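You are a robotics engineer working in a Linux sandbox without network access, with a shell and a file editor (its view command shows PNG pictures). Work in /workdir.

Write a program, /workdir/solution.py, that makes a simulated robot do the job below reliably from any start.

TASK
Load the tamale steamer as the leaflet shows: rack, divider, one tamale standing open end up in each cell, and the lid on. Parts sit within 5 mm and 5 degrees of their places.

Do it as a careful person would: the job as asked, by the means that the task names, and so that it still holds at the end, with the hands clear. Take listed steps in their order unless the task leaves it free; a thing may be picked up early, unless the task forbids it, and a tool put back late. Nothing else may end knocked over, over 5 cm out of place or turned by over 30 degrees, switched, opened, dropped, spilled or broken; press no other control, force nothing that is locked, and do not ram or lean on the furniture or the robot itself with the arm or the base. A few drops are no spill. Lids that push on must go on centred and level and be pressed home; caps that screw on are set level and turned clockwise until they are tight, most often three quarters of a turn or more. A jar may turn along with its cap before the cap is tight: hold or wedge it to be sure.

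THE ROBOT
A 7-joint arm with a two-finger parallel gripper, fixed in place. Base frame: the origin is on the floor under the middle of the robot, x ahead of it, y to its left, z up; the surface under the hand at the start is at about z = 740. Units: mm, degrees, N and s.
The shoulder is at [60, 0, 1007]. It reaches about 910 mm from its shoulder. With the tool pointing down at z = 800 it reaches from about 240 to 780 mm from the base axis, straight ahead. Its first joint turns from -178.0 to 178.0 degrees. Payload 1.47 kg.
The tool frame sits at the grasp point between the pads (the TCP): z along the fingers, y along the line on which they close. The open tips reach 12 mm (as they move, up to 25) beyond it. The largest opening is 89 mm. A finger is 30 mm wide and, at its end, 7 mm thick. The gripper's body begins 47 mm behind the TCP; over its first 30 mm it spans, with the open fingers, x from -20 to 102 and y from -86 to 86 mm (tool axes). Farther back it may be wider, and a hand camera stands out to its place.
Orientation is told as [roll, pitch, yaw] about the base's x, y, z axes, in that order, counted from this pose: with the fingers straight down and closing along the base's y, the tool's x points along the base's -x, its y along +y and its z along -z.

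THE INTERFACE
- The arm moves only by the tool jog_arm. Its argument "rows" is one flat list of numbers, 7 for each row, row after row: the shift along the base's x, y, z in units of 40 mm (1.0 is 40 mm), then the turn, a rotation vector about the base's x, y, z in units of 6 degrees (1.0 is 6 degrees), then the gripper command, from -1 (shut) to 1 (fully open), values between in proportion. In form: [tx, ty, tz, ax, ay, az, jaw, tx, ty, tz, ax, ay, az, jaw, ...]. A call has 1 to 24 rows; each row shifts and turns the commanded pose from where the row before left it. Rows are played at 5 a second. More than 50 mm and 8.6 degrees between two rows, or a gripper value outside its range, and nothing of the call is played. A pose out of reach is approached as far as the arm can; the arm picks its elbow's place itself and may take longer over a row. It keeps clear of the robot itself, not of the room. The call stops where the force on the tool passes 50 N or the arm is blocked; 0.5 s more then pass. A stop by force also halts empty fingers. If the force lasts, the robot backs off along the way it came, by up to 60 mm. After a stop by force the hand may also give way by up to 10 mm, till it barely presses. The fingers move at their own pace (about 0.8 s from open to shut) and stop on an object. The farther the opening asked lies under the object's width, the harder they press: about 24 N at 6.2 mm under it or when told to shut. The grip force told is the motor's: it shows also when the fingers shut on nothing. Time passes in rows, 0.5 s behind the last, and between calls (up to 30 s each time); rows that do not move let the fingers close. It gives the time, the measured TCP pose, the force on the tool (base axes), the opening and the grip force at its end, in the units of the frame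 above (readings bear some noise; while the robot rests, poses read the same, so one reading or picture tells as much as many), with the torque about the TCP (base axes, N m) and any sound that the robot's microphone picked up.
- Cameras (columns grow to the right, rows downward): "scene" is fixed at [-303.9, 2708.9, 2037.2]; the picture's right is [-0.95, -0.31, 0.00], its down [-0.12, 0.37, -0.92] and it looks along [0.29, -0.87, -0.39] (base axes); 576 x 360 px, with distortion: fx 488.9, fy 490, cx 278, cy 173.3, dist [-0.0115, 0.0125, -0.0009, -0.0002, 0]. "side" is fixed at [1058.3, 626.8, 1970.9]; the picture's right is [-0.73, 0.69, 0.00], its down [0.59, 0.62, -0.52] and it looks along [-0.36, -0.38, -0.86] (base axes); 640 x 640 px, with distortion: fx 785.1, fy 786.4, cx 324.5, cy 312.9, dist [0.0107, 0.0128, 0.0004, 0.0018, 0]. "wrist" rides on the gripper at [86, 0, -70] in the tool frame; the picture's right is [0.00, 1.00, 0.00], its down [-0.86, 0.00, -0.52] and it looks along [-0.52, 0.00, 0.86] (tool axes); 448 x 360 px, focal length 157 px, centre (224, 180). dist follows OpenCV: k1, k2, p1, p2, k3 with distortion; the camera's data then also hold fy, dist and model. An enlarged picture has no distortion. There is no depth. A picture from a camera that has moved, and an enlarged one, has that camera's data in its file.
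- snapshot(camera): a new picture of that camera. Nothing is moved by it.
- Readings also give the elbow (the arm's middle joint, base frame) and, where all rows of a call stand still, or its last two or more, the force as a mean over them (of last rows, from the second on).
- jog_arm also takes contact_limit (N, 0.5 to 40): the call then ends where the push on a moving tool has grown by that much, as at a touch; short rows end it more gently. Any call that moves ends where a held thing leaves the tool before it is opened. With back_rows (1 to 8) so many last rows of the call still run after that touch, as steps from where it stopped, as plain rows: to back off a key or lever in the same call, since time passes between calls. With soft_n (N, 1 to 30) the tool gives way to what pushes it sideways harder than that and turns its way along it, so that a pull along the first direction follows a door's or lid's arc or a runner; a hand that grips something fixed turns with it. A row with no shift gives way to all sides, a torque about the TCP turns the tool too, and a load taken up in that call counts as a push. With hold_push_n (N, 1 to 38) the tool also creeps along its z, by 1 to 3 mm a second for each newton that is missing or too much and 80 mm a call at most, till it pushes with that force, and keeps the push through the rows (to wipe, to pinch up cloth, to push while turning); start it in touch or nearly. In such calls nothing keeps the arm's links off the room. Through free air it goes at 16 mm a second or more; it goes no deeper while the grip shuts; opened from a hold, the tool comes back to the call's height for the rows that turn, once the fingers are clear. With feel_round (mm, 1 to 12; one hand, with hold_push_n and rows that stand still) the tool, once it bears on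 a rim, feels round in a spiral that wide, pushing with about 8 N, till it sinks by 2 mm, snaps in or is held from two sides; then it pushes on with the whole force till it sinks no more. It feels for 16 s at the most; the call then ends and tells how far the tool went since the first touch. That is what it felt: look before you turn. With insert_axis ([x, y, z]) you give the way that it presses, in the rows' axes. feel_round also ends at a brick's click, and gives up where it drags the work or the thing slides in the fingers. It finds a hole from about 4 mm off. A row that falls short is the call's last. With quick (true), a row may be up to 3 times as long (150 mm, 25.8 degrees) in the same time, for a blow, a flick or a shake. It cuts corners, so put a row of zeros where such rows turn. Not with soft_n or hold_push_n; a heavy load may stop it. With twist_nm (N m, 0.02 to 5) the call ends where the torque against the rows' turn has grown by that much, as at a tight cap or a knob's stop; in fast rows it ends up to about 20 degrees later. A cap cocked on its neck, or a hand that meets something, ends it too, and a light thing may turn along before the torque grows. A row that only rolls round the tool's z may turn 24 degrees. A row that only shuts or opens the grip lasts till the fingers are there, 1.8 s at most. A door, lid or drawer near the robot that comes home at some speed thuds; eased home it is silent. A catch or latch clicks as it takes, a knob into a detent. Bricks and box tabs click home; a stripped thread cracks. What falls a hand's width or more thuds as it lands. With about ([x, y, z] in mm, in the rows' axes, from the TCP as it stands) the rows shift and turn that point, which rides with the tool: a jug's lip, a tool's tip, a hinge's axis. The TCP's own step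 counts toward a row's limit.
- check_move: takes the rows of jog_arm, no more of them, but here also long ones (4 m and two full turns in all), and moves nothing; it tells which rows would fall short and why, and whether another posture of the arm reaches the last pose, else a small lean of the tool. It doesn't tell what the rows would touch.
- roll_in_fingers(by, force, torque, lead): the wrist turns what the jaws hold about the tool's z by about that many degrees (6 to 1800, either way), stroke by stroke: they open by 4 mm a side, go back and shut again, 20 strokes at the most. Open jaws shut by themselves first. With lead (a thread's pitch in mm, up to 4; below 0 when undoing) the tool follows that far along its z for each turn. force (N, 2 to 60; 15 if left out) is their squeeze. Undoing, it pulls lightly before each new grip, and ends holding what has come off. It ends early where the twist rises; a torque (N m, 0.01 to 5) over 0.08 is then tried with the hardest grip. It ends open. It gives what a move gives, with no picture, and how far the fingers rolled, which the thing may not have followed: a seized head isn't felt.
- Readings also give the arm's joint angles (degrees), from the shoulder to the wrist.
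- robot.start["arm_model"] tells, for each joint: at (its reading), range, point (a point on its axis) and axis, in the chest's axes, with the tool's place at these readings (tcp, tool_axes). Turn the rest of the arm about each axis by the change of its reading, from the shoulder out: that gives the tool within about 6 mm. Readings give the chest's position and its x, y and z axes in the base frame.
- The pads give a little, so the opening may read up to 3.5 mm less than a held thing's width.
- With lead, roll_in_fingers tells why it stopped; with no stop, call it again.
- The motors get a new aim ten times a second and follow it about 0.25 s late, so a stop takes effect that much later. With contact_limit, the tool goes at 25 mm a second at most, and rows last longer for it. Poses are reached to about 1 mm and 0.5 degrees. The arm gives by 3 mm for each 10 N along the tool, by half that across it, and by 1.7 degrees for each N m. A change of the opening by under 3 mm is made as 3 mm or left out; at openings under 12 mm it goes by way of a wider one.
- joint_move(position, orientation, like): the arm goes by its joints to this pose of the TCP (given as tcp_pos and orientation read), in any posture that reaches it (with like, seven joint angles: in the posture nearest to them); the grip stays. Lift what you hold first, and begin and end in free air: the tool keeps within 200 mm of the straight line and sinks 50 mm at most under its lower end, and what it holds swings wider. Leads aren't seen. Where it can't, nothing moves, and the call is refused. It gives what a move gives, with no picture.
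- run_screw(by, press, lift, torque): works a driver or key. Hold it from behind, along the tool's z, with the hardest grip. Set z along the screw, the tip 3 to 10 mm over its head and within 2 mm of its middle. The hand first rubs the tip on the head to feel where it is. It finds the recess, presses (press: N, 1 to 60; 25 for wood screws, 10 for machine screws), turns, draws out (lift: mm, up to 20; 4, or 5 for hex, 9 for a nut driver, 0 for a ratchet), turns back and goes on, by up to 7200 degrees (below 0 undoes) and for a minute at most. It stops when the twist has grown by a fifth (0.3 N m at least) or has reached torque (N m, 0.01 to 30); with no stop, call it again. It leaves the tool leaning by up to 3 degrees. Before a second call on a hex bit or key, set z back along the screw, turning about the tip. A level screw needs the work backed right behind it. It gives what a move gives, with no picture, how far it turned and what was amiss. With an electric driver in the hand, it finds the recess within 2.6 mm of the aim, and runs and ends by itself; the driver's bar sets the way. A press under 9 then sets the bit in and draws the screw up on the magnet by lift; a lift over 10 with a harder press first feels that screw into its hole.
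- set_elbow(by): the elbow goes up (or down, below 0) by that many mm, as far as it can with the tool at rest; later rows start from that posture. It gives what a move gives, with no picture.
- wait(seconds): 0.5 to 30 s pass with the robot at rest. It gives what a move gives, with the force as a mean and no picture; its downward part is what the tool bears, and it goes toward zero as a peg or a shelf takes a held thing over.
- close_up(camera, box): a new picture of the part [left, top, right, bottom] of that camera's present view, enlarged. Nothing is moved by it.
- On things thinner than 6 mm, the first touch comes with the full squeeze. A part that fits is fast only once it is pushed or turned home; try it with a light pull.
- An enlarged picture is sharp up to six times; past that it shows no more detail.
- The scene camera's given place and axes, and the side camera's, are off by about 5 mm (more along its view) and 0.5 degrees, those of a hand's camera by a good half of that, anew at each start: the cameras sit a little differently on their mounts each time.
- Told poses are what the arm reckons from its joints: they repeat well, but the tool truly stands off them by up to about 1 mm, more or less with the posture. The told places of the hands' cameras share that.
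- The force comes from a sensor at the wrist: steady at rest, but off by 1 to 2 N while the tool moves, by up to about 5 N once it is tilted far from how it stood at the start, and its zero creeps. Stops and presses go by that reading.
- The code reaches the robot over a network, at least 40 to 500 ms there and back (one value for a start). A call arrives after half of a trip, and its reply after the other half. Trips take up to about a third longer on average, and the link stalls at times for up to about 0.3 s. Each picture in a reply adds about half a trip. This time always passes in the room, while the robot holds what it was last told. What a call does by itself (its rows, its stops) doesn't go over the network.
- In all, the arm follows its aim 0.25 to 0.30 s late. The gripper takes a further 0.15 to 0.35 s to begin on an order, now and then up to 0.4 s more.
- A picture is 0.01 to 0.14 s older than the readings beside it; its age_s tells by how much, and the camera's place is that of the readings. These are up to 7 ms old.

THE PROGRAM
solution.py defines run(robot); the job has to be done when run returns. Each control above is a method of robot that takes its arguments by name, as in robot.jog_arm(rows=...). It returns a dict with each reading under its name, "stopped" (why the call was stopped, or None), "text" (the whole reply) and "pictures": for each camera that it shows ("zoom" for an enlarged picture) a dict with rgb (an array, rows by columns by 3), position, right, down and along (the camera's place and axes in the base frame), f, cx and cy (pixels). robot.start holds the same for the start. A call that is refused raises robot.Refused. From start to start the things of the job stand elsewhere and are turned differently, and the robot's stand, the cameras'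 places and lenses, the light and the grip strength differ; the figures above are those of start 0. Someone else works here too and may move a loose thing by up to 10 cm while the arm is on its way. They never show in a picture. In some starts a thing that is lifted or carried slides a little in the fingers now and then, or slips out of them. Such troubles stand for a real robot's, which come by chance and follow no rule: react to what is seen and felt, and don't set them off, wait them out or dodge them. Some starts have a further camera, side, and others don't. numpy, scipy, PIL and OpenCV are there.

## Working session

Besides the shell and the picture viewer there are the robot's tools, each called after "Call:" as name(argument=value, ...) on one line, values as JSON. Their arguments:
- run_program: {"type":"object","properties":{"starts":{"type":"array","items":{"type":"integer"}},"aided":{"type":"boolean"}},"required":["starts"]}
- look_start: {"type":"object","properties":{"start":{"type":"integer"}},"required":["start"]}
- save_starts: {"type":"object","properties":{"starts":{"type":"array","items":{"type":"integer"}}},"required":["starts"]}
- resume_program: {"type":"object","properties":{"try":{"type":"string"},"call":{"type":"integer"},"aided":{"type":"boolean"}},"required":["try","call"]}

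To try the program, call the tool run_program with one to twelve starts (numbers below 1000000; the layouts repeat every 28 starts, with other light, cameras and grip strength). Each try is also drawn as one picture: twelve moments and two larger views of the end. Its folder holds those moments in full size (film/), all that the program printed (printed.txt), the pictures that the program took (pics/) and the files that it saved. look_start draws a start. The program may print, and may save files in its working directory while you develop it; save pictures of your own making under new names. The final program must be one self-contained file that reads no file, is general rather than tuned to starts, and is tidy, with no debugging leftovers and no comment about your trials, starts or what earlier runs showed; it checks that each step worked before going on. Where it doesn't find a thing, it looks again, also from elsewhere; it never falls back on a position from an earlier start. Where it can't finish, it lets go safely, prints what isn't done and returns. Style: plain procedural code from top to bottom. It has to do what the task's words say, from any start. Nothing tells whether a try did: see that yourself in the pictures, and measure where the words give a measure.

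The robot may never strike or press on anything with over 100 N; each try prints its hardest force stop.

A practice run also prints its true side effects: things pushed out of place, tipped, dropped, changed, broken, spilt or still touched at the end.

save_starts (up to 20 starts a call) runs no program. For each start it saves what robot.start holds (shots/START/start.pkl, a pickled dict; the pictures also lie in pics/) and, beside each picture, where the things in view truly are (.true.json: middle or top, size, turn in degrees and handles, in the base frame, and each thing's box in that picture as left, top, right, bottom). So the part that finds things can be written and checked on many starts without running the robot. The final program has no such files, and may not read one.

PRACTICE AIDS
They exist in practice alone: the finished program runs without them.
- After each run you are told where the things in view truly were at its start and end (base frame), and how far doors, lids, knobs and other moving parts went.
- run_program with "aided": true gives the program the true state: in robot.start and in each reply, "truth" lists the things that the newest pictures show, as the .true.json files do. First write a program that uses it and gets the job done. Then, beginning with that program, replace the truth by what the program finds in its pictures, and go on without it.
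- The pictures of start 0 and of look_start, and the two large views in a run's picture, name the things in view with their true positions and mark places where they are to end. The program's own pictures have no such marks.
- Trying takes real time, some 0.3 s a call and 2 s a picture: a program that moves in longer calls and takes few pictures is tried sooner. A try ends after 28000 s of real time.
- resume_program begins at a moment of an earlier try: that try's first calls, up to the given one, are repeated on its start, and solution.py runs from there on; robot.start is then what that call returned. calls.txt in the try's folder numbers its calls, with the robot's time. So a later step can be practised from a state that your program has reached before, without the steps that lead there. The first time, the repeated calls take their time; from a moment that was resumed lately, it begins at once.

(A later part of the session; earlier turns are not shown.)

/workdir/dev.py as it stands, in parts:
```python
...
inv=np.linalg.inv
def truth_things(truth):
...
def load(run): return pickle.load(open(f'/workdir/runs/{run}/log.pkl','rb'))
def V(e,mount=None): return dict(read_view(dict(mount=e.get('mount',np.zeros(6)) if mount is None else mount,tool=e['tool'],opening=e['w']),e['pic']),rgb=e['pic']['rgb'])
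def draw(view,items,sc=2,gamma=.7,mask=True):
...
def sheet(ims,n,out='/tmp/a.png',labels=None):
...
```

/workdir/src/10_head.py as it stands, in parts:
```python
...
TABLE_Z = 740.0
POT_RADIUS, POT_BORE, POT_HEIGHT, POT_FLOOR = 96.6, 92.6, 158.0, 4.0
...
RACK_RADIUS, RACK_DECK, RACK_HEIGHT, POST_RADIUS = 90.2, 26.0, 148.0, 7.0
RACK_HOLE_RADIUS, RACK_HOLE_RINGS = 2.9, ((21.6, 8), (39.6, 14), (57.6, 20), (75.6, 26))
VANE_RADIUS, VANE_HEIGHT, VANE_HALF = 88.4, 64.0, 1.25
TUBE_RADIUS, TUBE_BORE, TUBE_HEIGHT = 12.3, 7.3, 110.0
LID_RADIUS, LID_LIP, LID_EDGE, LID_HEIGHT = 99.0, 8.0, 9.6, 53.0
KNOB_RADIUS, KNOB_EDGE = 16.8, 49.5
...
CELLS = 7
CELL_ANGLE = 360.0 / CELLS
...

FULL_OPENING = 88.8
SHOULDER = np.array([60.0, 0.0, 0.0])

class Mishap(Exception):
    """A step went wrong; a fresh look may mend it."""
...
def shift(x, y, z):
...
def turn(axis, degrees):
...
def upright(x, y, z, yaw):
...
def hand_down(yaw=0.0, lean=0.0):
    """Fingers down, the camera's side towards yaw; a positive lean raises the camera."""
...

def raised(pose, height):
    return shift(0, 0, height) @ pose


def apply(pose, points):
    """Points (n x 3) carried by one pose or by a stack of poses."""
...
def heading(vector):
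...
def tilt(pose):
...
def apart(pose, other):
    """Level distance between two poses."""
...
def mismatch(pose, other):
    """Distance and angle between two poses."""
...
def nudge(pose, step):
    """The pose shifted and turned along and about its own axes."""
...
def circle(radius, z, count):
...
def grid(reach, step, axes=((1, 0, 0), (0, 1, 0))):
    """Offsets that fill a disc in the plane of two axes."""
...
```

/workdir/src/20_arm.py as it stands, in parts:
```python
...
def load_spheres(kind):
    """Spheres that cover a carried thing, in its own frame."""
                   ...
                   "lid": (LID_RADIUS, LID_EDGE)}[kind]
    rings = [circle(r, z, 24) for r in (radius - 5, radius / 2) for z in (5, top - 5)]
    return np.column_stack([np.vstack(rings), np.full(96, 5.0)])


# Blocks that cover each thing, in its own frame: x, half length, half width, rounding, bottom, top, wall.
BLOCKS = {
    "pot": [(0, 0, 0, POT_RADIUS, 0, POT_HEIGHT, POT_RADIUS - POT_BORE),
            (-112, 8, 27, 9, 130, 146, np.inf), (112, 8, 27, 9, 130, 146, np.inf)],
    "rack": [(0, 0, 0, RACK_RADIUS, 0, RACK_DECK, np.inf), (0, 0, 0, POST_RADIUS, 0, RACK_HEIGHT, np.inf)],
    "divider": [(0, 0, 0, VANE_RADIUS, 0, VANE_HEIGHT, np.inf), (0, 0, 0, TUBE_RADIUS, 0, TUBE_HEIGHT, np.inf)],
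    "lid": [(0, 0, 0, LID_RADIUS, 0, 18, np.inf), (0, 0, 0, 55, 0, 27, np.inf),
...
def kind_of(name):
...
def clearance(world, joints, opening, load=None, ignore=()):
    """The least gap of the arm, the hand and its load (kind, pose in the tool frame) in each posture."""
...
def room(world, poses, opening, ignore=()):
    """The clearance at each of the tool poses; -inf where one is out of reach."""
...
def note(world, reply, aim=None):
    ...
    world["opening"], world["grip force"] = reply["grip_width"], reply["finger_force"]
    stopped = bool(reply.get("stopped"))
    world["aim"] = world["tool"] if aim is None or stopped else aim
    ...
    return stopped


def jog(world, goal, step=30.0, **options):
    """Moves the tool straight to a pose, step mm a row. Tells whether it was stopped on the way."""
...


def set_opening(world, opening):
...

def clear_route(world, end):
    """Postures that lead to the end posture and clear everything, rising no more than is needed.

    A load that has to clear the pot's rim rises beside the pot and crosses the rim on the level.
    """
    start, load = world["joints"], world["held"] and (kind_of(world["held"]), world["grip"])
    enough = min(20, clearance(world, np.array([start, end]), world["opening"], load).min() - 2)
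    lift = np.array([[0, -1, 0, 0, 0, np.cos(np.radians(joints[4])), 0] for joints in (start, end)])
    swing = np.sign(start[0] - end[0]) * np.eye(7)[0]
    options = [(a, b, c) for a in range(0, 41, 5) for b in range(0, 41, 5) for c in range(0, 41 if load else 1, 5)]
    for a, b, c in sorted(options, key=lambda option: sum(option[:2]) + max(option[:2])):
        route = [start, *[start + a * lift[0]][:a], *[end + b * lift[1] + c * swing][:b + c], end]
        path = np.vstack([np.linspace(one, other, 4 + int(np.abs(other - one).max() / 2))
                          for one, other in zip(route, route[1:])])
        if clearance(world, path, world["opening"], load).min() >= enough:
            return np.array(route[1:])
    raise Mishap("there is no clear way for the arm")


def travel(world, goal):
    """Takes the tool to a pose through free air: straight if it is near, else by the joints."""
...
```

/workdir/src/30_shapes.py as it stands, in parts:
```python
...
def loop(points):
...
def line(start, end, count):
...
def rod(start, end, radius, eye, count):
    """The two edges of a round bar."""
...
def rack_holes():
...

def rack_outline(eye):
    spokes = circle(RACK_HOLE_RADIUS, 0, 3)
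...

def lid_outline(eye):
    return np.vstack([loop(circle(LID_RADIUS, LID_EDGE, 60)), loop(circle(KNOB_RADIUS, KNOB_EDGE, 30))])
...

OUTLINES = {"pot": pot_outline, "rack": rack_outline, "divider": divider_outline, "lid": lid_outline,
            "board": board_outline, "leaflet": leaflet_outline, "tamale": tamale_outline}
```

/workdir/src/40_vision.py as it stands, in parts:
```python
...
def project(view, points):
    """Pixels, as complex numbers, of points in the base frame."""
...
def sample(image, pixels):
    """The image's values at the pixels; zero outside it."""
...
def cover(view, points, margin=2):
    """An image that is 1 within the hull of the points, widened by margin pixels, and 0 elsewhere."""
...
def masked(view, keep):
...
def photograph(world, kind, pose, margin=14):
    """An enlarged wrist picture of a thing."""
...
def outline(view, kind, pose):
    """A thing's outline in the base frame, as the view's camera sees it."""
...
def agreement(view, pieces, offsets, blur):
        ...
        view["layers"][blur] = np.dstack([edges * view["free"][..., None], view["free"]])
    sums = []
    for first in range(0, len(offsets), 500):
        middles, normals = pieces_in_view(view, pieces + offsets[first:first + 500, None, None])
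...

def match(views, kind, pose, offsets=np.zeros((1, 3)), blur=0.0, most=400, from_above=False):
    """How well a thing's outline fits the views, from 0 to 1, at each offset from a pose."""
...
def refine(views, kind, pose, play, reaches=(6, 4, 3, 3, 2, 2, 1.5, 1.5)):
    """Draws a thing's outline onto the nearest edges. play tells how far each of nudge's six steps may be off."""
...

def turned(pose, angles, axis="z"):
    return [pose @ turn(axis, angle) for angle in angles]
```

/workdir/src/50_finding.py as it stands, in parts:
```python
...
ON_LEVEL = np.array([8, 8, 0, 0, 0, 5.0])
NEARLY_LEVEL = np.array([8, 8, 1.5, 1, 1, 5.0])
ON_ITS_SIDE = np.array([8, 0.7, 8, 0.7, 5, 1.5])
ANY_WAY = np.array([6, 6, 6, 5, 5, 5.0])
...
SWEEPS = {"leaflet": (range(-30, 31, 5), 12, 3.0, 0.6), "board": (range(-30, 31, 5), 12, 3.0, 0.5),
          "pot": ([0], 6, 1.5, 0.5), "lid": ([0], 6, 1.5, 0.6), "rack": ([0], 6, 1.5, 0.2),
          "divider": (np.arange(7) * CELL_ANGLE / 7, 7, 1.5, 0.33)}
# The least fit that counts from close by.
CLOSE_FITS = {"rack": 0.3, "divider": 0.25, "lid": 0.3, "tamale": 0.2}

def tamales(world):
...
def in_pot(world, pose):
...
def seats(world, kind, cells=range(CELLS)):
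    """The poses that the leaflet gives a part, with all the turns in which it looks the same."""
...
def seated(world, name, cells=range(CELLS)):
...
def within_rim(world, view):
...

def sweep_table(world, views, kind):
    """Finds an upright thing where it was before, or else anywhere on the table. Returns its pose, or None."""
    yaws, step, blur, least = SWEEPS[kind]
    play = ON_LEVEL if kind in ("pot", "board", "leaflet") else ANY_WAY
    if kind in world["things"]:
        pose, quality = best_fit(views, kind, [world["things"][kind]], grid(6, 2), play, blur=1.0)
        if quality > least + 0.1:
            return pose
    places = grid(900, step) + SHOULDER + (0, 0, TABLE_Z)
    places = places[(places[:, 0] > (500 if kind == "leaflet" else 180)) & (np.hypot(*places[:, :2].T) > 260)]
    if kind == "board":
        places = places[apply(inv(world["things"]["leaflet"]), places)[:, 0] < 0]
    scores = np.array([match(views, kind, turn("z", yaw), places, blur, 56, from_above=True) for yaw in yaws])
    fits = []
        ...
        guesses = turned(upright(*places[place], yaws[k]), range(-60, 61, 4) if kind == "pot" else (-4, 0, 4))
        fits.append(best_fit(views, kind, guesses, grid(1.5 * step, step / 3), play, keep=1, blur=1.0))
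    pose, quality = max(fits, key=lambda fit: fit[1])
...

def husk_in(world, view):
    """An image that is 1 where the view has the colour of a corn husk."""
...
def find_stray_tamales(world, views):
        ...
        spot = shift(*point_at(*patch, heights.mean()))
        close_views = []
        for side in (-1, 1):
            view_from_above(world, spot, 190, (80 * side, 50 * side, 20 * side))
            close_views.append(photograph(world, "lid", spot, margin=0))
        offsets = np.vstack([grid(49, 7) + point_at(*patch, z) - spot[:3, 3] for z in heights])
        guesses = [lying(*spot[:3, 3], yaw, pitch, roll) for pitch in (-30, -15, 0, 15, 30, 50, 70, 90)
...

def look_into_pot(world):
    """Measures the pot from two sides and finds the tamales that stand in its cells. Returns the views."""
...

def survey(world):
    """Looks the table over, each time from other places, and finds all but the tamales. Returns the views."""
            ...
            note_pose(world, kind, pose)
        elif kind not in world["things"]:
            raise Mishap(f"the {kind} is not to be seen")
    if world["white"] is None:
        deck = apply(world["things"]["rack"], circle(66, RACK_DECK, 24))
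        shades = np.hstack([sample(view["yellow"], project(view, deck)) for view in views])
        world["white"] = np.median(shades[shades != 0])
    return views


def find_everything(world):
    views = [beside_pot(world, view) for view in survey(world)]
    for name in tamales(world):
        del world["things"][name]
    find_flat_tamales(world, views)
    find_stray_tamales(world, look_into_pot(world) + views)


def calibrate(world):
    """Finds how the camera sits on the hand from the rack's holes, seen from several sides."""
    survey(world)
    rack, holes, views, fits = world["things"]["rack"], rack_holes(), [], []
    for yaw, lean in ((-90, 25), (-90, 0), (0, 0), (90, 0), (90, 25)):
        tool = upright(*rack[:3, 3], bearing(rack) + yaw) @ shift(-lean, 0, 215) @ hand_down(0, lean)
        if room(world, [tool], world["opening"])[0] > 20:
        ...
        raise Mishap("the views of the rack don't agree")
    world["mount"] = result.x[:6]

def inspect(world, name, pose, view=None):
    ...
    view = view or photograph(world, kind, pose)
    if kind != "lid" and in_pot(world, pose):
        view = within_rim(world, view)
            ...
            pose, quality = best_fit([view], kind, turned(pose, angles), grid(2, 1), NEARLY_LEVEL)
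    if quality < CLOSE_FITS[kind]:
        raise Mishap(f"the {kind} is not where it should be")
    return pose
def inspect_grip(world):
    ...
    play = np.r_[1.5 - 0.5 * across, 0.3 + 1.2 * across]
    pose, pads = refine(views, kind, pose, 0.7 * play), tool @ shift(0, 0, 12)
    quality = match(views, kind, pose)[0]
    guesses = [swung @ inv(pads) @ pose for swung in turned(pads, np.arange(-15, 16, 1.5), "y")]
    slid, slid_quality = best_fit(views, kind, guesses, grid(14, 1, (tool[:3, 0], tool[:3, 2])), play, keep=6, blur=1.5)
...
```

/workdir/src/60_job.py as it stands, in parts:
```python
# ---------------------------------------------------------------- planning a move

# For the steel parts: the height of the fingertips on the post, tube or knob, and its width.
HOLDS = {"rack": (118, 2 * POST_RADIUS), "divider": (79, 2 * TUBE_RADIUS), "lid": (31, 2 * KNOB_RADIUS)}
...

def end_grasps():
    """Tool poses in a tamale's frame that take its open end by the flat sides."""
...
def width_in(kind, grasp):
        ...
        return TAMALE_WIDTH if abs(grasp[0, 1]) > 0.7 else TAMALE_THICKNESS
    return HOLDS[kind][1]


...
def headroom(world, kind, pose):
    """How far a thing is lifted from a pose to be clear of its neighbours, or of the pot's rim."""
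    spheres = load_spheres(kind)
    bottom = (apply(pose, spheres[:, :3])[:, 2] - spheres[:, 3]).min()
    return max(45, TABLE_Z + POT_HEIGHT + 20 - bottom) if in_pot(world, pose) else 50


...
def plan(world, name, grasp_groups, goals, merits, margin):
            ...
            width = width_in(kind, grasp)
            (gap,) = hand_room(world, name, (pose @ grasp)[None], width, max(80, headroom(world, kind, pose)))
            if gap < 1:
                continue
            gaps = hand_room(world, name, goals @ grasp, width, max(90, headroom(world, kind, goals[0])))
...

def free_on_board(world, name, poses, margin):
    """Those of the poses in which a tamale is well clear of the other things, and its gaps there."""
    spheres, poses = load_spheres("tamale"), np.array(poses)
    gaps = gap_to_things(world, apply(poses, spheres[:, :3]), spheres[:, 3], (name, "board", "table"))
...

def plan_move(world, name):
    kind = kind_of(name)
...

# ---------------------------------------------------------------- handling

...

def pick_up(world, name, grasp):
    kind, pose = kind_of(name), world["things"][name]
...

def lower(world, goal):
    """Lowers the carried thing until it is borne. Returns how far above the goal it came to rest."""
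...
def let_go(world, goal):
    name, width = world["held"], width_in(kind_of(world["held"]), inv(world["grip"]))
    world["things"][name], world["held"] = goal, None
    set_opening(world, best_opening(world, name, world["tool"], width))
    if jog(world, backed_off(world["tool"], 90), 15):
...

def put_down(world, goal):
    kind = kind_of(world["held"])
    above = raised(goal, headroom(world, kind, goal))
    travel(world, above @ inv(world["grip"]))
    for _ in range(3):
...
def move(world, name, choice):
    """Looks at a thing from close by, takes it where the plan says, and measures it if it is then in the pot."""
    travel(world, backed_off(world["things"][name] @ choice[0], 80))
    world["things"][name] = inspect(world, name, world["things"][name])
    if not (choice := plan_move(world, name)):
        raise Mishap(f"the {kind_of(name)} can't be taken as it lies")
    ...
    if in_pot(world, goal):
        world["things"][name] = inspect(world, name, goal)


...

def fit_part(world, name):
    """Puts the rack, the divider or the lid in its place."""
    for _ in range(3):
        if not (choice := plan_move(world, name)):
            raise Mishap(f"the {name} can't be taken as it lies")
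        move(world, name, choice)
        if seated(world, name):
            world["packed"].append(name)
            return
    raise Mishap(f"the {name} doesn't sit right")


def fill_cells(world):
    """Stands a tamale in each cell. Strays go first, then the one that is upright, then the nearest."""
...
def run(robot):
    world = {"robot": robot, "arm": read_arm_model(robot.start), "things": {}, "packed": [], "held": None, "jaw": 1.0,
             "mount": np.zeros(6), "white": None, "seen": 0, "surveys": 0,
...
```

View /tmp/a.png

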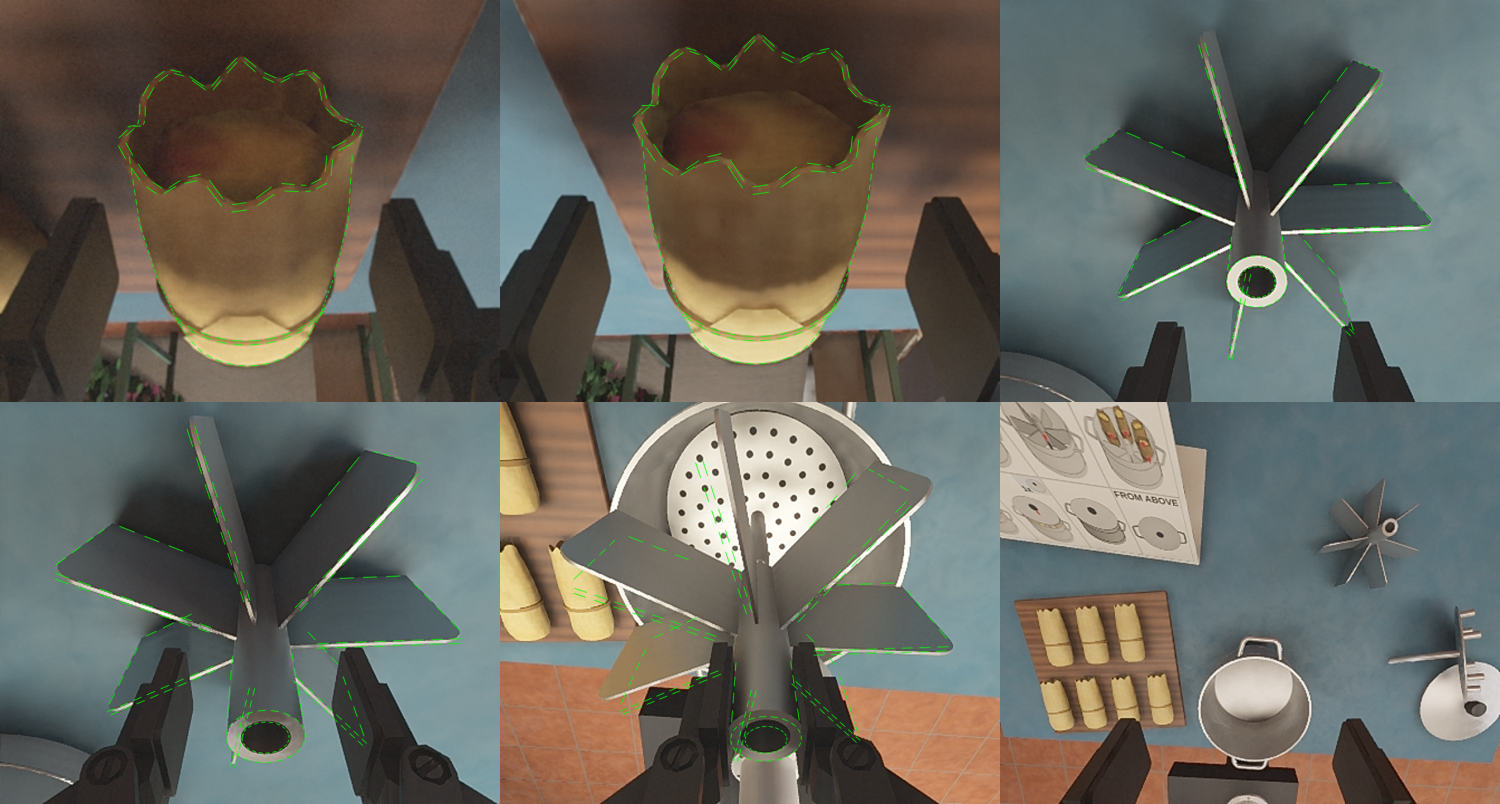

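```bash
cd /workdir && python3 - <<'E'
p='src/30_shapes.py'; s=open(p).read()
a=s.index('def rack_outline'); b=s.index('def lid_outline')
s=s[:a]+'''def crossing(pieces, eye, axis, level):
    """Where the sight line of each piece passes through a plane; NaN if it doesn't."""
    middles = pieces.mean(1)
    share = (level - middles[:, axis]) / (eye[axis] - middles[:, axis] + 1e-9)
    return middles + np.where((share > 0) & (share < 1), share, np.nan)[:, None] * (eye - middles)


def deck_outline(eye):
    """The rack without its holes, which looks the same however it is turned about its post."""
    post = rod((0, 0, 45), (0, 0, RACK_HEIGHT - 12), POST_RADIUS, eye, 10)
    hidden = np.hypot(*crossing(post, eye, 2, RACK_DECK)[:, :2].T) < RACK_RADIUS
    return np.vstack([loop(circle(RACK_RADIUS, RACK_DECK - DECK_THICKNESS * (eye[2] < RACK_DECK), 60)), post[~hidden]])


def rack_outline(eye):
    if abs(eye[2] - RACK_DECK) < 0.3 * np.linalg.norm(eye):
        return deck_outline(eye)
    spokes = circle(RACK_HOLE_RADIUS, -DECK_THICKNESS * (eye[2] < RACK_DECK), 3)
    hole = np.stack([spokes + np.cross([0, 0, side * 0.1], spokes) for side in (-1, 1)], 1)
    return np.vstack([deck_outline(eye), (rack_holes()[:, None, None] + hole).reshape(-1, 2, 3)])


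def divider_outline(eye):
    end, vanes = TUBE_HEIGHT * (eye[2] > 0), turned(np.eye(4), np.arange(CELLS) * CELL_ANGLE)
    parts = [loop(circle(radius, end, 16)) for radius in (TUBE_RADIUS, TUBE_BORE)]
    parts.append(rod((0, 0, VANE_HEIGHT + 5), (0, 0, TUBE_HEIGHT - 5), TUBE_RADIUS, eye, 4))
    for y in (-VANE_HALF, VANE_HALF):
        edges = [line((22, y, z), (VANE_RADIUS - 4, y, z), 7) for z in (0, VANE_HEIGHT)]
        edges.append(line((VANE_RADIUS, y, 5), (VANE_RADIUS, y, VANE_HEIGHT - 5), 4))
        parts += [apply(vane, np.vstack(edges)) for vane in vanes]
    pieces = np.vstack(parts)
    for vane in vanes:
        x, _, z = crossing(pieces @ vane[:3, :3], eye @ vane[:3, :3], 1, 0).T
        pieces = pieces[~((x > 0) & (x < VANE_RADIUS) & (z > 0) & (z < VANE_HEIGHT))]
    return pieces


'''+s[b:]
s=s.replace('''OUTLINES = {"pot": pot_outline, "rack": rack_outline, "divider": divider_outline, "lid": lid_outline,
            "board": board_outline,''','''OUTLINES = {"pot": pot_outline, "deck": deck_outline, "rack": rack_outline, "divider": divider_outline,
            "lid": lid_outline, "board": board_outline,''')
open(p,'w').write(s)

p='src/40_vision.py'; s=open(p).read()
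a=s.index('    sums = []\n'); b=s.index('def match')
s=s[:a]+'''    axes, eye = view["camera"][:3, :3], view["camera"][:3, 3]
    middles, ways = [(part @ axes).T.astype(np.float32) for part in (pieces.mean(1) - eye, pieces[:, 1] - pieces[:, 0])]
    sums = []
    for first in range(0, len(offsets), 300):
        x, y, z = middles[:, None] + (offsets[first:first + 300] @ axes).T.astype(np.float32)[..., None]
        x, y = x / np.maximum(z, 1), y / np.maximum(z, 1)
        values = cv2.remap(view["layers"][blur], x * float(view["f"]) + float(view["centre"].real),
                           y * float(view["f"]) + float(view["centre"].imag), cv2.INTER_LINEAR)
        u, v = ways[0] - x * ways[2], ways[1] - y * ways[2]
        evidence = (values[..., 0] * (v * v - u * u) - 2 * values[..., 1] * u * v) / (u * u + v * v + 1e-9)
        sums.append([evidence.sum(1), values[..., 2].sum(1)])
    return np.hstack(sums)


'''+s[b:]
a=s.index('def turned'); t=s[a:]; s=s[:a].rstrip()+'\n\n\n'
open(p,'w').write(s)
p='src/10_head.py'; s=open(p).read()
s=s.replace('def raised(pose',t.rstrip()+'\n\n\ndef raised(pose')
s=s.replace("RACK_HOLE_RADIUS, RACK_HOLE_RINGS = 2.9,","DECK_THICKNESS, RACK_HOLE_RADIUS, RACK_HOLE_RINGS = 3.0, 2.9,")
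open(p,'w').write(s)
E
cat > /tmp/t.py <<'E'
exec(open('/workdir/dev.py').read())
S=[]
for run in ('013_start3','013_start1','014_start4','014_start5','014_start12'):
    for i,e in enumerate(load(run)):
        f=[f for f in e['fits'] if f[1]=='divider' and f[0] in('inspect','inspect_grip')]
        if f and f[-1][3]>.4:
            v=V(e); T=truth_things(e['truth']); 
            if f[-1][0]=='inspect' and apart(T['divider'],T['pot'])<50: v=within_rim({'things':T},v)
            P=f[-1][2].copy(); P[2,3]=T['divider'][2,3]; S.append((run,i,v,P,T['divider'],f[-1][3]))
def score(show=False):
    Q=[]
    for run,i,v,P,T,q0 in S:
        P=upright(*P[:3,3],heading(P[:,0])); p=refine([v],'divider',P,ON_LEVEL); Q.append(match([v],'divider',p)[0])
        if show: p2=refine([v],'divider',p,NEARLY_LEVEL); print(run,i,f'{q0:.2f} {Q[-1]:.2f}',(p[:3,3]-T[:3,3]).round(1),(p2[:3,3]-T[:3,3]).round(1),round(tilt(p2),1))
    return np.mean(Q)
G=globals(); best=score(); print(len(S),best)
for rep in range(2):
  for n,st in (('VANE_HEIGHT',1),('TUBE_HEIGHT',1),('VANE_RADIUS',.6),('VANE_HALF',.2),('TUBE_RADIUS',.25),('TUBE_BORE',.25)):
    for d in (1,-1):
        while True:
            G[n]+=d*st/(rep+1); s=score()
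            if s>best: best=s
            else: G[n]-=d*st/(rep+1); break
  print(best,[round(G[n],2) for n in('VANE_HEIGHT','TUBE_HEIGHT','VANE_RADIUS','VANE_HALF','TUBE_RADIUS','TUBE_BORE')])
score(True)
E
export OMP_NUM_THREADS=1 OPENBLAS_NUM_THREADS=1; time python3 /tmp/t.py
```

```text
27 0.5390621
0.623737 [65.0, 112.0, 89.0, 0.85, 12.3, 8.05]
0.6288215 [65.5, 112.5, 88.7, 0.95, 12.18, 8.05]
013_start3 18 0.71 0.68 [-1.2 -0.1  0. ] [-1.7  0.  -0.6] 0.3
013_start3 19 0.65 0.64 [-1.6 -0.   0. ] [-2.   0.2 -0.6] 0.2
013_start3 20 0.55 0.58 [-1.3 -0.1  0. ] [-1.3 -0.1 -0. ] 0.0
013_start3 22 0.53 0.57 [-1.7  0.5  0. ] [-2.   0.7 -0.2] 0.2
013_start1 18 0.68 0.64 [-1.4  1.   0. ] [-1.8  1.1 -0. ] 0.4
013_start1 19 0.58 0.57 [-1.2  1.3  0. ] [-1.3  1.2  0.3] 0.2
013_start1 20 0.49 0.52 [-1.9  0.3  0. ] [-2.   0.5  0.2] 0.3
013_start1 22 0.52 0.53 [-1.6  1.   0. ] [-1.9  1.  -0.1] 0.3
014_start4 18 0.71 0.68 [-0.2  1.7  0. ] [-0.2  1.7 -0.1] 0.1
014_start4 19 0.61 0.59 [-0.7  1.5  0. ] [-0.2  1.7  0.4] 0.2
014_start4 20 0.52 0.51 [-0.9  0.8  0. ] [0.1 1.3 0.6] 0.4
014_start4 22 0.53 0.59 [0.2 1.3 0. ] [0.5 1.3 0.3] 0.2
014_start5 18 0.73 0.72 [-0.9  0.8  0. ] [-0.8  0.9  0.2] 0.1
014_start5 19 0.62 0.66 [-1.   0.3  0. ] [-0.9  0.5  0.1] 0.2
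014_start5 27 0.72 0.71 [-0.8  0.6  0. ] [-0.9  0.7 -0. ] 0.1
014_start5 28 0.63 0.64 [-1.2  0.7  0. ] [-1.   0.7  0.2] 0.1
014_start5 36 0.71 0.71 [-0.8  0.6  0. ] [-1.   0.8 -0.3] 0.1
014_start5 37 0.61 0.65 [-1.3  0.7  0. ] [-1.1  0.8  0.1] 0.2
014_start5 45 0.73 0.72 [-0.2  0.2  0. ] [-0.3  0.4 -0.1] 0.2
014_start5 52 0.71 0.71 [-0.5  0.6  0. ] [-0.6  0.7 -0.1] 0.1
014_start5 53 0.63 0.68 [-1.   0.3  0. ] [-0.9  0.4 -0. ] 0.2
014_start5 54 0.57 0.62 [-0.7  0.7  0. ] [-0.4  1.2  0.3] 0.3
014_start5 56 0.56 0.58 [-1. -0.  0.] [-1.1  0.2  0.1] 0.1
014_start12 18 0.71 0.70 [-0.9 -0.7  0. ] [-0.8 -0.6  0.1] 0.1
014_start12 19 0.61 0.64 [-1.7 -0.6  0. ] [-1.  -0.8  0.5] 0.2
014_start12 20 0.51 0.53 [-1.8 -0.1  0. ] [-0.8  0.1  0.9] 0.3
014_start12 22 0.56 0.59 [-0.7 -0.4  0. ] [-0.5 -0.2  0.2] 0.2
real	0m13.027s
user	0m12.535s
sys	0m0.384s
```

```bash
cd /workdir && python3 - <<'E'
p='src/10_head.py'; s=open(p).read()
s=s.replace("= 88.4, 64.0, 1.25","= 88.7, 65.5, 1.0").replace("= 12.3, 7.3, 110.0","= 12.2, 8.0, 112.3")
open(p,'w').write(s)

p='src/20_arm.py'; s=open(p).read()
a=s.index('def clear_route'); b=s.index('def travel')
s=s[:a]+'''def clear_route(world, end):
    """Postures that lead to the end posture, rising on the way as far as is needed to clear everything."""
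    start, load = world["joints"], world["held"] and (kind_of(world["held"]), world["grip"])
    enough = min(20, clearance(world, np.array([start, end]), world["opening"], load).min() - 2)
    lifts = [(a, b) for a in range(0, 41, 5) for b in range(0, 41, 5)]
    for lift in sorted(lifts, key=lambda lift: sum(lift) + max(lift)):
        vias = [joints + by * np.array([0, -1, 0, 0, 0, np.cos(np.radians(joints[4])), 0])
                for joints, by in zip((start, end), lift) if by]
        route = [start, *vias, end]
        path = np.vstack([np.linspace(a, b, 4 + int(np.abs(b - a).max() / 2)) for a, b in zip(route, route[1:])])
        if clearance(world, path, world["opening"], load).min() >= enough:
            return np.array(route[1:])
    raise Mishap("there is no clear way for the arm")


'''+s[b:]
a=s.index('    stopped = bool(reply'); b=s.index('def jog(')
s=s[:a]+'''    stopped = reply.get("stopped") or ""
    world["aim"] = world["tool"] if aim is None or stopped else aim
    if world["held"]:
        kind = kind_of(world["held"])
        shut = world["opening"] < world["width"] - 7 or "left the tool" in stopped
        if world["grip force"] < 1 if kind == "tamale" else shut:
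            world["held"] = None
            raise Mishap(f"the {kind} slipped out of the fingers")
    return bool(stopped)


'''+s[b:]
s=s.replace('''    rings = [circle(r, z, 24) for r in (radius - 5, radius / 2) for z in (5, top - 5)]
    return np.column_stack([np.vstack(rings), np.full(96, 5.0)])
''','''    rings = [circle(r, z, 24) for r in (radius - 5, radius / 2) for z in (5, top - 5)]
    rings.append(circle(5, BLOCKS[kind][-1][5] - 5, 3))
    return np.column_stack([np.vstack(rings), np.full(99, 5.0)])


def underside(kind, pose):
    """The height of a thing's lowest point."""
    spheres = load_spheres(kind)
    return (apply(pose, spheres[:, :3])[:, 2] - spheres[:, 3]).min()
''')
open(p,'w').write(s)

p='src/50_finding.py'; s=open(p).read()
s=s.replace('''"rack": ([0], 6, 1.5, 0.2),''','''"rack": ([0], 6, 1.5, 0.5),''')
s=s.replace('''    yaws, step, blur, least = SWEEPS[kind]
    play =''','''    yaws, step, blur, least = SWEEPS[kind]
    shape = ROUGH_SHAPES.get(kind, kind)
    play =''')
s=s.replace('''best_fit(views, kind, [world["things"][kind]], grid(6, 2), play, blur=1.0)''','''best_fit(views, shape, [world["things"][kind]], grid(6, 2), play, blur=1.0)''')
s=s.replace('''match(views, kind, turn("z", yaw), places''','''match(views, shape, turn("z", yaw), places''')
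s=s.replace('''best_fit(views, kind, guesses, grid(1.5 * step''','''best_fit(views, shape, guesses, grid(1.5 * step''')
s=s.replace('''# The least fit that counts from close by.''','''ROUGH_SHAPES = {"rack": "deck"}
# The least fit that counts from close by.''')
s=s.replace('"divider": 0.25, "lid": 0.3, "tamale": 0.2}','"divider": 0.3, "lid": 0.3, "tamale": 0.22}')
s=s.replace('''    places = grid(900, step) + SHOULDER + (0, 0, TABLE_Z)
    places = places[(places[:, 0] > (500 if kind == "leaflet" else 180)) & (np.hypot(*places[:, :2].T) > 260)]
''','''    places = table_places(step, 500 if kind == "leaflet" else 220)
''')
s=s.replace('''def sweep_table(''','''def table_places(step, nearest=220):
    places = grid(900, step) + SHOULDER + (0, 0, TABLE_Z)
    return places[places[:, 0] > nearest]


def sweep_table(''')
s=s.replace('''def husk_in(''','''def look_from_two_sides(world, spot, height):
    """Two close views of what lies within a hand's width of a spot."""
    views = []
    for side in (-1, 1):
        view_from_above(world, spot, height, (75 * side, 45 * side, 15 * side))
        views.append(photograph(world, "pot", raised(spot, -POT_HEIGHT), margin=4))
    return views


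def fit_closely(views, kind, pose):
    """Fits a steel part, which may be a little off this pose and turned about its own axis, to close views."""
    play = NEARLY_LEVEL if tilt(pose) < 3 else ANY_WAY
    guesses = turned(pose, np.arange(-25, 26, 5) if kind == "divider" else (-1, 0, 1))
    pose, quality = best_fit(views, ROUGH_SHAPES.get(kind, kind), guesses, grid(14, 2), play)
    if kind == "rack":
        return best_fit(views, kind, turned(pose, np.arange(-90, 90, 1.5)), grid(3, 1), play)
    return pose, quality


def tumbled(kind, steepest):
    """Poses of a part in all the ways it can be tilted, with its broadest part centred on the origin."""
    middle = shift(0, 0, -{"rack": RACK_DECK, "divider": VANE_HEIGHT / 2, "lid": LID_EDGE}[kind])
    return [turn("z", yaw) @ turn("y", lean) @ turn("z", roll - yaw * (lean == 0)) @ middle
            for lean in range(0, steepest + 1, 11)
            for yaw in np.linspace(0, 360, 1 + int(33 * np.sin(np.radians(lean))), endpoint=False)
            for roll in np.arange(4 if kind == "divider" else 1) * CELL_ANGLE / 4]


def likeliest_poses(views, kind, guesses, places, blur):
    """Tries each guess at each place and refines the best. Returns (quality, pose) pairs, the best first."""
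    shape, peaks = ROUGH_SHAPES.get(kind, kind), []
    for guess in guesses:
        scores = match(views, shape, guess, places, blur, 48, from_above=True)
        peaks.append((scores.max(), shift(*places[scores.argmax()]) @ guess))
    nearby = np.vstack([grid(12, 4) + (0, 0, z) for z in range(-12, 13, 6)])
    fits = []
    for _, pose in sorted(peaks, key=lambda peak: -peak[0])[:30]:
        guesses = [nudge(pose, (0, 0, 0, *lean)) for lean in grid(6, 4)]
        fits.append(best_fit(views, shape, guesses, nearby, ANY_WAY, keep=2, blur=blur / 2)[::-1])
    return sorted(fits, key=lambda fit: -fit[0])


def find_fallen_part(world, kind, table_views, pot_views):
    """Finds a steel part that lies in any way: in or on the pot, or else on the table."""
    places = np.vstack([grid(66, 11) + world["things"]["pot"][:3, 3] + (0, 0, z) for z in range(30, 200, 12)])
    _, pose = likeliest_poses(pot_views, kind, tumbled(kind, 88), places, 6.0)[0]
    pose, quality = fit_closely(pot_views, kind, pose)
    if quality > FALLEN_FITS[kind] and mismatch(raised(pose, 0), raised(world["things"]["pot"], 75))[0] < 150:
        return pose
    for name, thing in world["things"].items():
        if name != "board":
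            table_views = [masked(view, 1 - cover(view, outline(view, kind_of(name), thing))) for view in table_views]
    guesses = [raised(guess, -underside(kind, guess)) for guess in tumbled(kind, 154)]
    tried = []
    for _, pose in likeliest_poses(table_views, kind, guesses, table_places(12), 3.0):
        spot = shift(*(pose @ (0, 0, 40, 1))[:3])
        if len(tried) < 3 and all(apart(spot, other) > 60 for other in tried):
            tried.append(spot)
            pose, quality = fit_closely(look_from_two_sides(world, spot, 200), kind, pose)
            if quality > FALLEN_FITS[kind]:
                return pose
    raise Mishap(f"the {kind} is not to be seen")


def husk_in(''')
s=s.replace('''CLOSE_FITS = {''','''FALLEN_FITS = {"rack": 0.35, "divider": 0.35, "lid": 0.5}
CLOSE_FITS = {''')
s=s.replace('''        close_views = []
        for side in (-1, 1):
            view_from_above(world, spot, 190, (80 * side, 50 * side, 20 * side))
            close_views.append(photograph(world, "lid", spot, margin=0))
''','''        close_views = look_from_two_sides(world, spot, 190)
''')
a=s.index('def look_into_pot'); b=s.index('def survey')
s=s[:a]+'''def look_into_pot(world, height=115):
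    """Measures the pot from two sides, and the tamales that stand in its cells. Returns the views."""
    views = look_from_two_sides(world, raised(world["things"]["pot"], POT_HEIGHT), height)
    pose, quality = best_fit(views, "pot", turned(world["things"]["pot"], (-3, 0, 3)), grid(10, 2), ON_LEVEL)
    for name in tamales(world):
        if in_pot(world, world["things"][name]):
            del world["things"][name]
    if quality > 0.45:
        note_pose(world, "pot", pose)
    inner = [within_rim(world, view) for view in views]
    for cell in range(CELLS if "divider" in world["packed"] else 0):
        guesses = [guess for seat in seats(world, "tamale", [cell]) for guess in turned(seat, (-8, 0, 8))]
        pose, quality = best_fit(inner, "tamale", guesses, grid(8, 1.5), ON_LEVEL, blur=1.0)
        if quality > 0.3 and husk_share(world, inner, pose) > 0.4:
            add_tamale(world, pose)
    return views


'''+s[b:]
s=s.replace('''        elif kind not in world["things"]:
            raise Mishap(f"the {kind} is not to be seen")
    if world["white"] is None:
        deck = apply(world["things"]["rack"], circle(66, RACK_DECK, 24))
        shades = np.hstack([sample(view["yellow"], project(view, deck)) for view in views])
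        world["white"] = np.median(shades[shades != 0])
    return views
''','''        elif kind not in world["things"] and kind not in world["places"]:
            raise Mishap(f"the {kind} is not to be seen")
    world["places"] = world["places"] or {part: world["things"][part] for part in HOLDS}
    return views
''')
a=s.index('def find_everything'); b=s.index('def calibrate')
s=s[:a]+'''def find_everything(world):
    table_views = [beside_pot(world, view) for view in survey(world)]
    for name in tamales(world):
        del world["things"][name]
    find_flat_tamales(world, table_views)
    fallen = [part for part in HOLDS if part not in world["things"]]
    pot_views = look_into_pot(world, 190 if fallen else 115)
    for part in fallen:
        world["things"][part] = find_fallen_part(world, part, table_views, pot_views)
    if "divider" in world["packed"] and not in_pot(world, world["things"]["lid"]):
        find_stray_tamales(world, [within_rim(world, view) for view in pot_views] + table_views)


'''+s[b:]
s=s.replace('''    """Finds how the camera sits on the hand from the rack's holes, seen from several sides."""
    survey(world)
    rack, holes, views, fits = world["things"]["rack"], rack_holes(), [], []
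''','''    """Finds the camera's white from the rack's deck, and how it sits on the hand from the deck's holes."""
    views = survey(world)
    rack, holes = world["things"]["rack"], rack_holes()
    deck = apply(rack, circle(66, RACK_DECK, 24))
    shades = np.hstack([sample(view["yellow"], project(view, deck)) for view in views])
    world["white"] = np.median(shades[shades != 0])
    views, fits = [], []
''')
s=s.replace('''    world["mount"] = result.x[:6]''','''    world["mount"] = result.x[:6]''')
a=s.index('    if kind != "lid" and in_pot(world, pose):'); b=s.index('    if quality < CLOSE_FITS[kind]:\n        raise Mishap(f"the {kind} is not where')
s=s[:a]+'''    if kind != "lid" and in_pot(world, pose) and pose[2, 3] < TABLE_Z + 90:
        view = within_rim(world, view)
    if kind == "tamale":
        axis = "z" if tilt(pose) < 45 else "y" if abs(pose[2, 1]) > 0.7 else "x"
        ends = turned(pose, (0, 180), axis) if 60 < tilt(pose) < 120 else [pose]
        guesses = [guess for end in ends for side in turned(end, (0, 180)) for guess in turned(side, (-6, 0, 6), axis)]
        play = ON_LEVEL if tilt(pose) < 3 else ON_ITS_SIDE if abs(pose[2, 1]) > 0.995 else ANY_WAY / 2
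        pose, quality = best_fit([view], kind, guesses, grid(10, 1.5), play)
    else:
        pose, quality = fit_closely([view], kind, pose)
'''+s[b:]
s=s.replace('''    pose, pads = refine(views, kind, pose, 0.7 * play), tool @ shift(0, 0, 12)
    quality = match(views, kind, pose)[0]
''','''    if kind != "tamale":
        play[5] = 3
    guesses = turned(pose, np.arange(-24, 25, 2) if kind in ("rack", "divider") else [0])
    pose, quality = best_fit(views, kind, guesses, np.zeros((1, 3)), 0.7 * play, keep=5)
    pads = tool @ shift(0, 0, 12)
''')
open(p,'w').write(s)

p='src/60_job.py'; s=open(p).read()
a=s.index('# For the steel parts'); b=s.index('def end_grasps')
s=s[:a]+'''def post_grasps(height, leans):
    """Tool poses in a steel part's frame that take its post, tube or knob, in groups by their lean."""
    return [[shift(0, 0, height + 12 * np.sin(np.radians(lean))) @ hand_down(yaw, lean) @ shift(0, 0, -12)
             for yaw in range(0, 360, 15)] for lean in leans]


def vane_grasps():
    """Tool poses in the divider's frame that take a vane by its lower corner."""
    return [[turn("z", cell * CELL_ANGLE) @ shift(70, 0, 19) @ hand_down(90 + 90 * side, side * lean) @ shift(0, 0, -12)
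             for cell in range(CELLS) for side in (-1, 1)] for lean in (130, 110, 150, 90)]


'''+s[b:]
s=s.replace('''    return HOLDS[kind][1]
''','''    return HOLDS[kind][1] if np.hypot(*(grasp @ (0, 0, 12, 1))[:2]) < 40 else 2 * VANE_HALF
''')
s=s.replace('''    spheres = load_spheres(kind)
    bottom = (apply(pose, spheres[:, :3])[:, 2] - spheres[:, 3]).min()
    return max(45, TABLE_Z + POT_HEIGHT + 20 - bottom) if in_pot(world, pose) else 50
''','''    return max(45, TABLE_Z + POT_HEIGHT + 20 - underside(kind, pose)) if in_pot(world, pose) else 50
''')
s=s.replace('''            (gap,) = hand_room(world, name, (pose @ grasp)[None], width, max(80, headroom(world, kind, pose)))
            if gap < 1:
''','''            tools = [pose @ grasp @ shift(0, 0, -back) for back in (0, APPROACH / 2, APPROACH)]
            gap = room(world, [*tools, raised(tools[0], headroom(world, kind, pose))], width + 5.5, [name]).min()
            if gap < 1:
''')
s=s.replace('''def free_on_board(world, name, poses, margin):
    """Those of the poses in which a tamale is well clear of the other things, and its gaps there."""
    spheres, poses = load_spheres("tamale"), np.array(poses)''','''def free_poses(world, name, poses, margin):
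    """Those of the poses in which a thing is well clear of the others, and its gaps there."""
    spheres, poses = load_spheres(kind_of(name)), np.array(poses)''').replace("free_on_board(","free_poses(")
a=s.index('def plan_move'); b=s.index('# ---------------------------------------------------------------- handling')
s=s[:a]+'''def plan_setting_out(world, name, grasp_groups, poses):
    """A part is set down, turned as in one of the poses, on the stretch of table where the parts first stood."""
    corners = np.array([place[:3, 3] for place in world["places"].values()])
    spots = [np.array([a, b, 4 - a - b]) @ corners / 4 for a in range(5) for b in range(5 - a)]
    goals, gaps = free_poses(world, name, [upright(x, y, TABLE_Z - underside(name, pose), yaw) @ pose
                                           for pose in poses for x, y, _ in spots for yaw in range(0, 360, 20)], 15)
    reaches = np.linalg.norm(goals[:, :2, 3] - SHOULDER[:2], axis=1)
    return plan(world, name, grasp_groups, goals, np.minimum(gaps, 40) - np.abs(reaches - 540) / 5, 8)


def plan_part(world, name):
    """A steel part goes into its place. One that has fallen over is stood up first, an upturned divider in two steps."""
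    choice = plan(world, name, post_grasps(HOLDS[name][0], range(0, 41, 5)), seats(world, name), 0, 3)
    if not choice and name in SIDE_HOLDS:
        choice = plan_setting_out(world, name, post_grasps(*SIDE_HOLDS[name]), [np.eye(4)])
    if not choice and name == "divider":
        on_its_side = turned(turn("y", 90), (np.arange(CELLS) + 0.5) * CELL_ANGLE)
        choice = plan_setting_out(world, name, vane_grasps(), on_its_side)
    return choice


def plan_move(world, name):
    """The grasp and the goal of a thing's next move; None if it can't be taken."""
    return plan_tamale(world, name) if kind_of(name) == "tamale" else plan_part(world, name)


'''+s[b:]
a=s.index('def pick_up'); b=s.index('def lower')
s=s[:a]+'''def take_hold(world, name, tool, width):
    """Goes from just short of a thing to the tool pose, makes sure that the thing is still there, and grips it."""
    kind, pose = kind_of(name), world["things"][name]
    if jog(world, tool, 8, contact_limit=3):
        raise Mishap(f"the fingers touched something on their way to the {kind}")
    if tilt(pose) < 100 and not in_pot(world, pose) and apart(inspect(world, name, pose), pose) > 5:
        raise Mishap(f"the {kind} has moved")
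    if kind == "tamale":
        pinch_gently(world, width)
    else:
        set_opening(world, 0)
        if abs(world["opening"] - width + 1.5) > 4:
            raise Mishap(f"the fingers missed the {kind}")


def pick_up(world, name, grasp):
    kind, pose = kind_of(name), world["things"][name]
    tool, width = pose @ grasp, width_in(kind, grasp)
    opening = best_opening(world, name, tool, width)
    travel(world, tool @ shift(0, 0, -APPROACH))
    set_opening(world, opening)
    try:
        take_hold(world, name, tool, width)
    except Mishap:
        set_opening(world, opening)
        jog(world, tool @ shift(0, 0, -APPROACH), 15)
        raise
    world.update(held=name, width=width, grip=inv(grasp), home=world["things"].pop(name))
    if jog(world, raised(world["aim"], headroom(world, kind, pose)), 15):
        raise Mishap(f"the {kind} caught on something")


'''+s[b:]
s=s.replace('''    name, width = world["held"], width_in(kind_of(world["held"]), inv(world["grip"]))
    world["things"][name], world["held"] = goal, None
    set_opening(world, best_opening(world, name, world["tool"], width))''','''    name, world["held"] = world["held"], None
    world["things"][name] = goal
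    set_opening(world, best_opening(world, name, world["tool"], world["width"]))''')
s=s.replace('''def put_down(world, goal):
    kind = kind_of(world["held"])
    above = raised(goal, headroom(world, kind, goal))
''','''def come_alongside(world, tool):
    """Raises a load beside the pot, away from the table's edge, to cross the rim on the level from there."""
    side = np.sign(world["tool"][1, 3] - world["things"]["pot"][1, 3])
    distance = 130 if kind_of(world["held"]) == "tamale" else 210
    middle = raised(world["things"]["pot"], tool[2, 3] - TABLE_Z)[:3, 3]
    for angle in (75, 90, 105, 120):
        beside = tool.copy()
        beside[:3, 3] = middle + (turn("z", side * angle) @ (distance + 15, 0, 0, 0))[:3]
        if room(world, [beside], world["opening"])[0] > 20:
            return travel(world, beside)


def put_down(world, goal):
    kind = kind_of(world["held"])
    above = raised(goal, headroom(world, kind, goal))
    if in_pot(world, goal) and not in_pot(world, world["home"]):
        come_alongside(world, above @ inv(world["grip"]))
''')
s=s.replace('''    travel(world, backed_off(world["things"][name] @ choice[0], 80))
    world["things"][name] = inspect(world, name, world["things"][name])
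''','''    travel(world, world["things"][name] @ choice[0] @ shift(0, 0, -APPROACH))
    world["things"][name] = inspect(world, name, world["things"].pop(name))
''')
s=s.replace('''        world["things"][name] = inspect(world, name, goal)
''','''        world["things"][name] = inspect(world, name, world["things"].pop(name))
''')
a=s.index('def fit_part'); b=s.index('def fill_cells')
s=s[:a]+'''def fit_part(world, name):
    """Puts the rack, the divider or the lid in its place."""
    for _ in range(6):
        if seated(world, name):
            return world["packed"].append(name)
        if not (choice := plan_move(world, name)):
            raise Mishap(f"the {name} can't be taken as it lies")
        move(world, name, choice)
    raise Mishap(f"the {name} doesn't sit right")


'''+s[b:]
s=s.replace('''"things": {}, "packed": []''','''"things": {}, "places": {}, "packed": []''')
s=s.replace('''# ---------------------------------------------------------------- planning a move

''','''# ---------------------------------------------------------------- planning a move

''')
open(p,'w').write(s)
p='src/10_head.py'; s=open(p).read()
s=s.replace('''FULL_OPENING = 88.8
''','''# Where the steel parts are held: the height of the pads on the post, tube or knob, and its width.
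HOLDS = {"rack": (131, 2 * POST_RADIUS), "divider": (93, 2 * TUBE_RADIUS), "lid": (44, 2 * KNOB_RADIUS)}
# For a part that lies on its side: the height of the pads, and the hand's leans from its axis.
SIDE_HOLDS = {"rack": (88, (80, 90, 70, 60, 50)), "divider": (85, (60, 70, 50))}

APPROACH = 80.0
FULL_OPENING = 88.8
''')
open(p,'w').write(s)
E
cat > /tmp/t.py <<'E'
exec(open('/workdir/dev.py').read())
L=load('014_start2'); idx=[i for i,e in enumerate(L) if e['tag'].startswith('survey')]
for j in (6,9,12):
    E=[L[i] for i in idx[j:j+3]]; views=[V(e) for e in E]; w=dict(things=dict(E[0]['things']),white=E[0]['white'])
    t0=time.time(); print('sweep',sweep_table(w,views,'rack'),time.time()-t0)
    tv=[beside_pot(w,v) for v in views]
    for name,thing in w['things'].items():
        if name!='board': tv=[masked(v,1-cover(v,outline(v,kind_of(name),thing))) for v in tv]
    t0=time.time(); G=[raised(g,-underside('rack',g)) for g in tumbled('rack',154)]
    F=likeliest_poses(tv,'rack',G,table_places(12),3.0); print(len(G),len(table_places(12)),time.time()-t0)
    for q,p in F[:3]+F[10:30:6]: print(round(q,2),(p@(0,0,74,1))[:3].round(),round(tilt(p)),round(heading(p[:,2])))
print([t for t in E[1]['truth'] if 'rack' in t['name']])
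sheet([draw(v,[('deck',F[0][1])],sc=1) for v in tv],3)
E
python3 /tmp/t.py
```

```text
sweep None 0.222076416015625
341 6822 10.358047485351562
0.78 [551. 353. 830.] 90 -173
0.76 [550. 357. 830.] 90 -173
0.75 [549. 358. 831.] 91 -173
0.55 [671. 621. 865.] 51 96
0.49 [697. 544. 786.] 128 -97
0.41 [449.  13. 783.] 132 -164
0.36 [726. 321. 832.] 93 -6
sweep None 0.23968768119812012
341 6822 11.133240938186646
0.72 [ 525. -644.  839.] 58 -90
0.71 [360. 347. 793.] 111 7
0.69 [371. 297. 807.] 111 7
0.59 [333. 369. 779.] 121 2
0.51 [660. 636. 842.] 56 83
0.45 [ 454. -688.  847.] 28 87
0.4 [439.  28. 783.] 117 -112
sweep None 0.22461533546447754
341 6822 10.675718784332275
0.73 [ 247. -294.  857.] 66 -180
0.68 [ 559. -593.  848.] 49 -92
0.67 [ 571. -592.  853.] 51 -87
0.6 [364. 288. 797.] 109 7
0.54 [632. 301. 856.] 77 7
0.49 [ 444. -603.  852.] 51 -81
0.45 [ 412. -471.  791.] 117 -108
[{'name': 'steamer rack', 'centre': [523.0, -348.0, 786.0], 'size': [180.0, 180.0, 148.0], 'yaw': -38.0, 'tilt': 125, 'foot_top_z': [650.0, 922.0]}]
```

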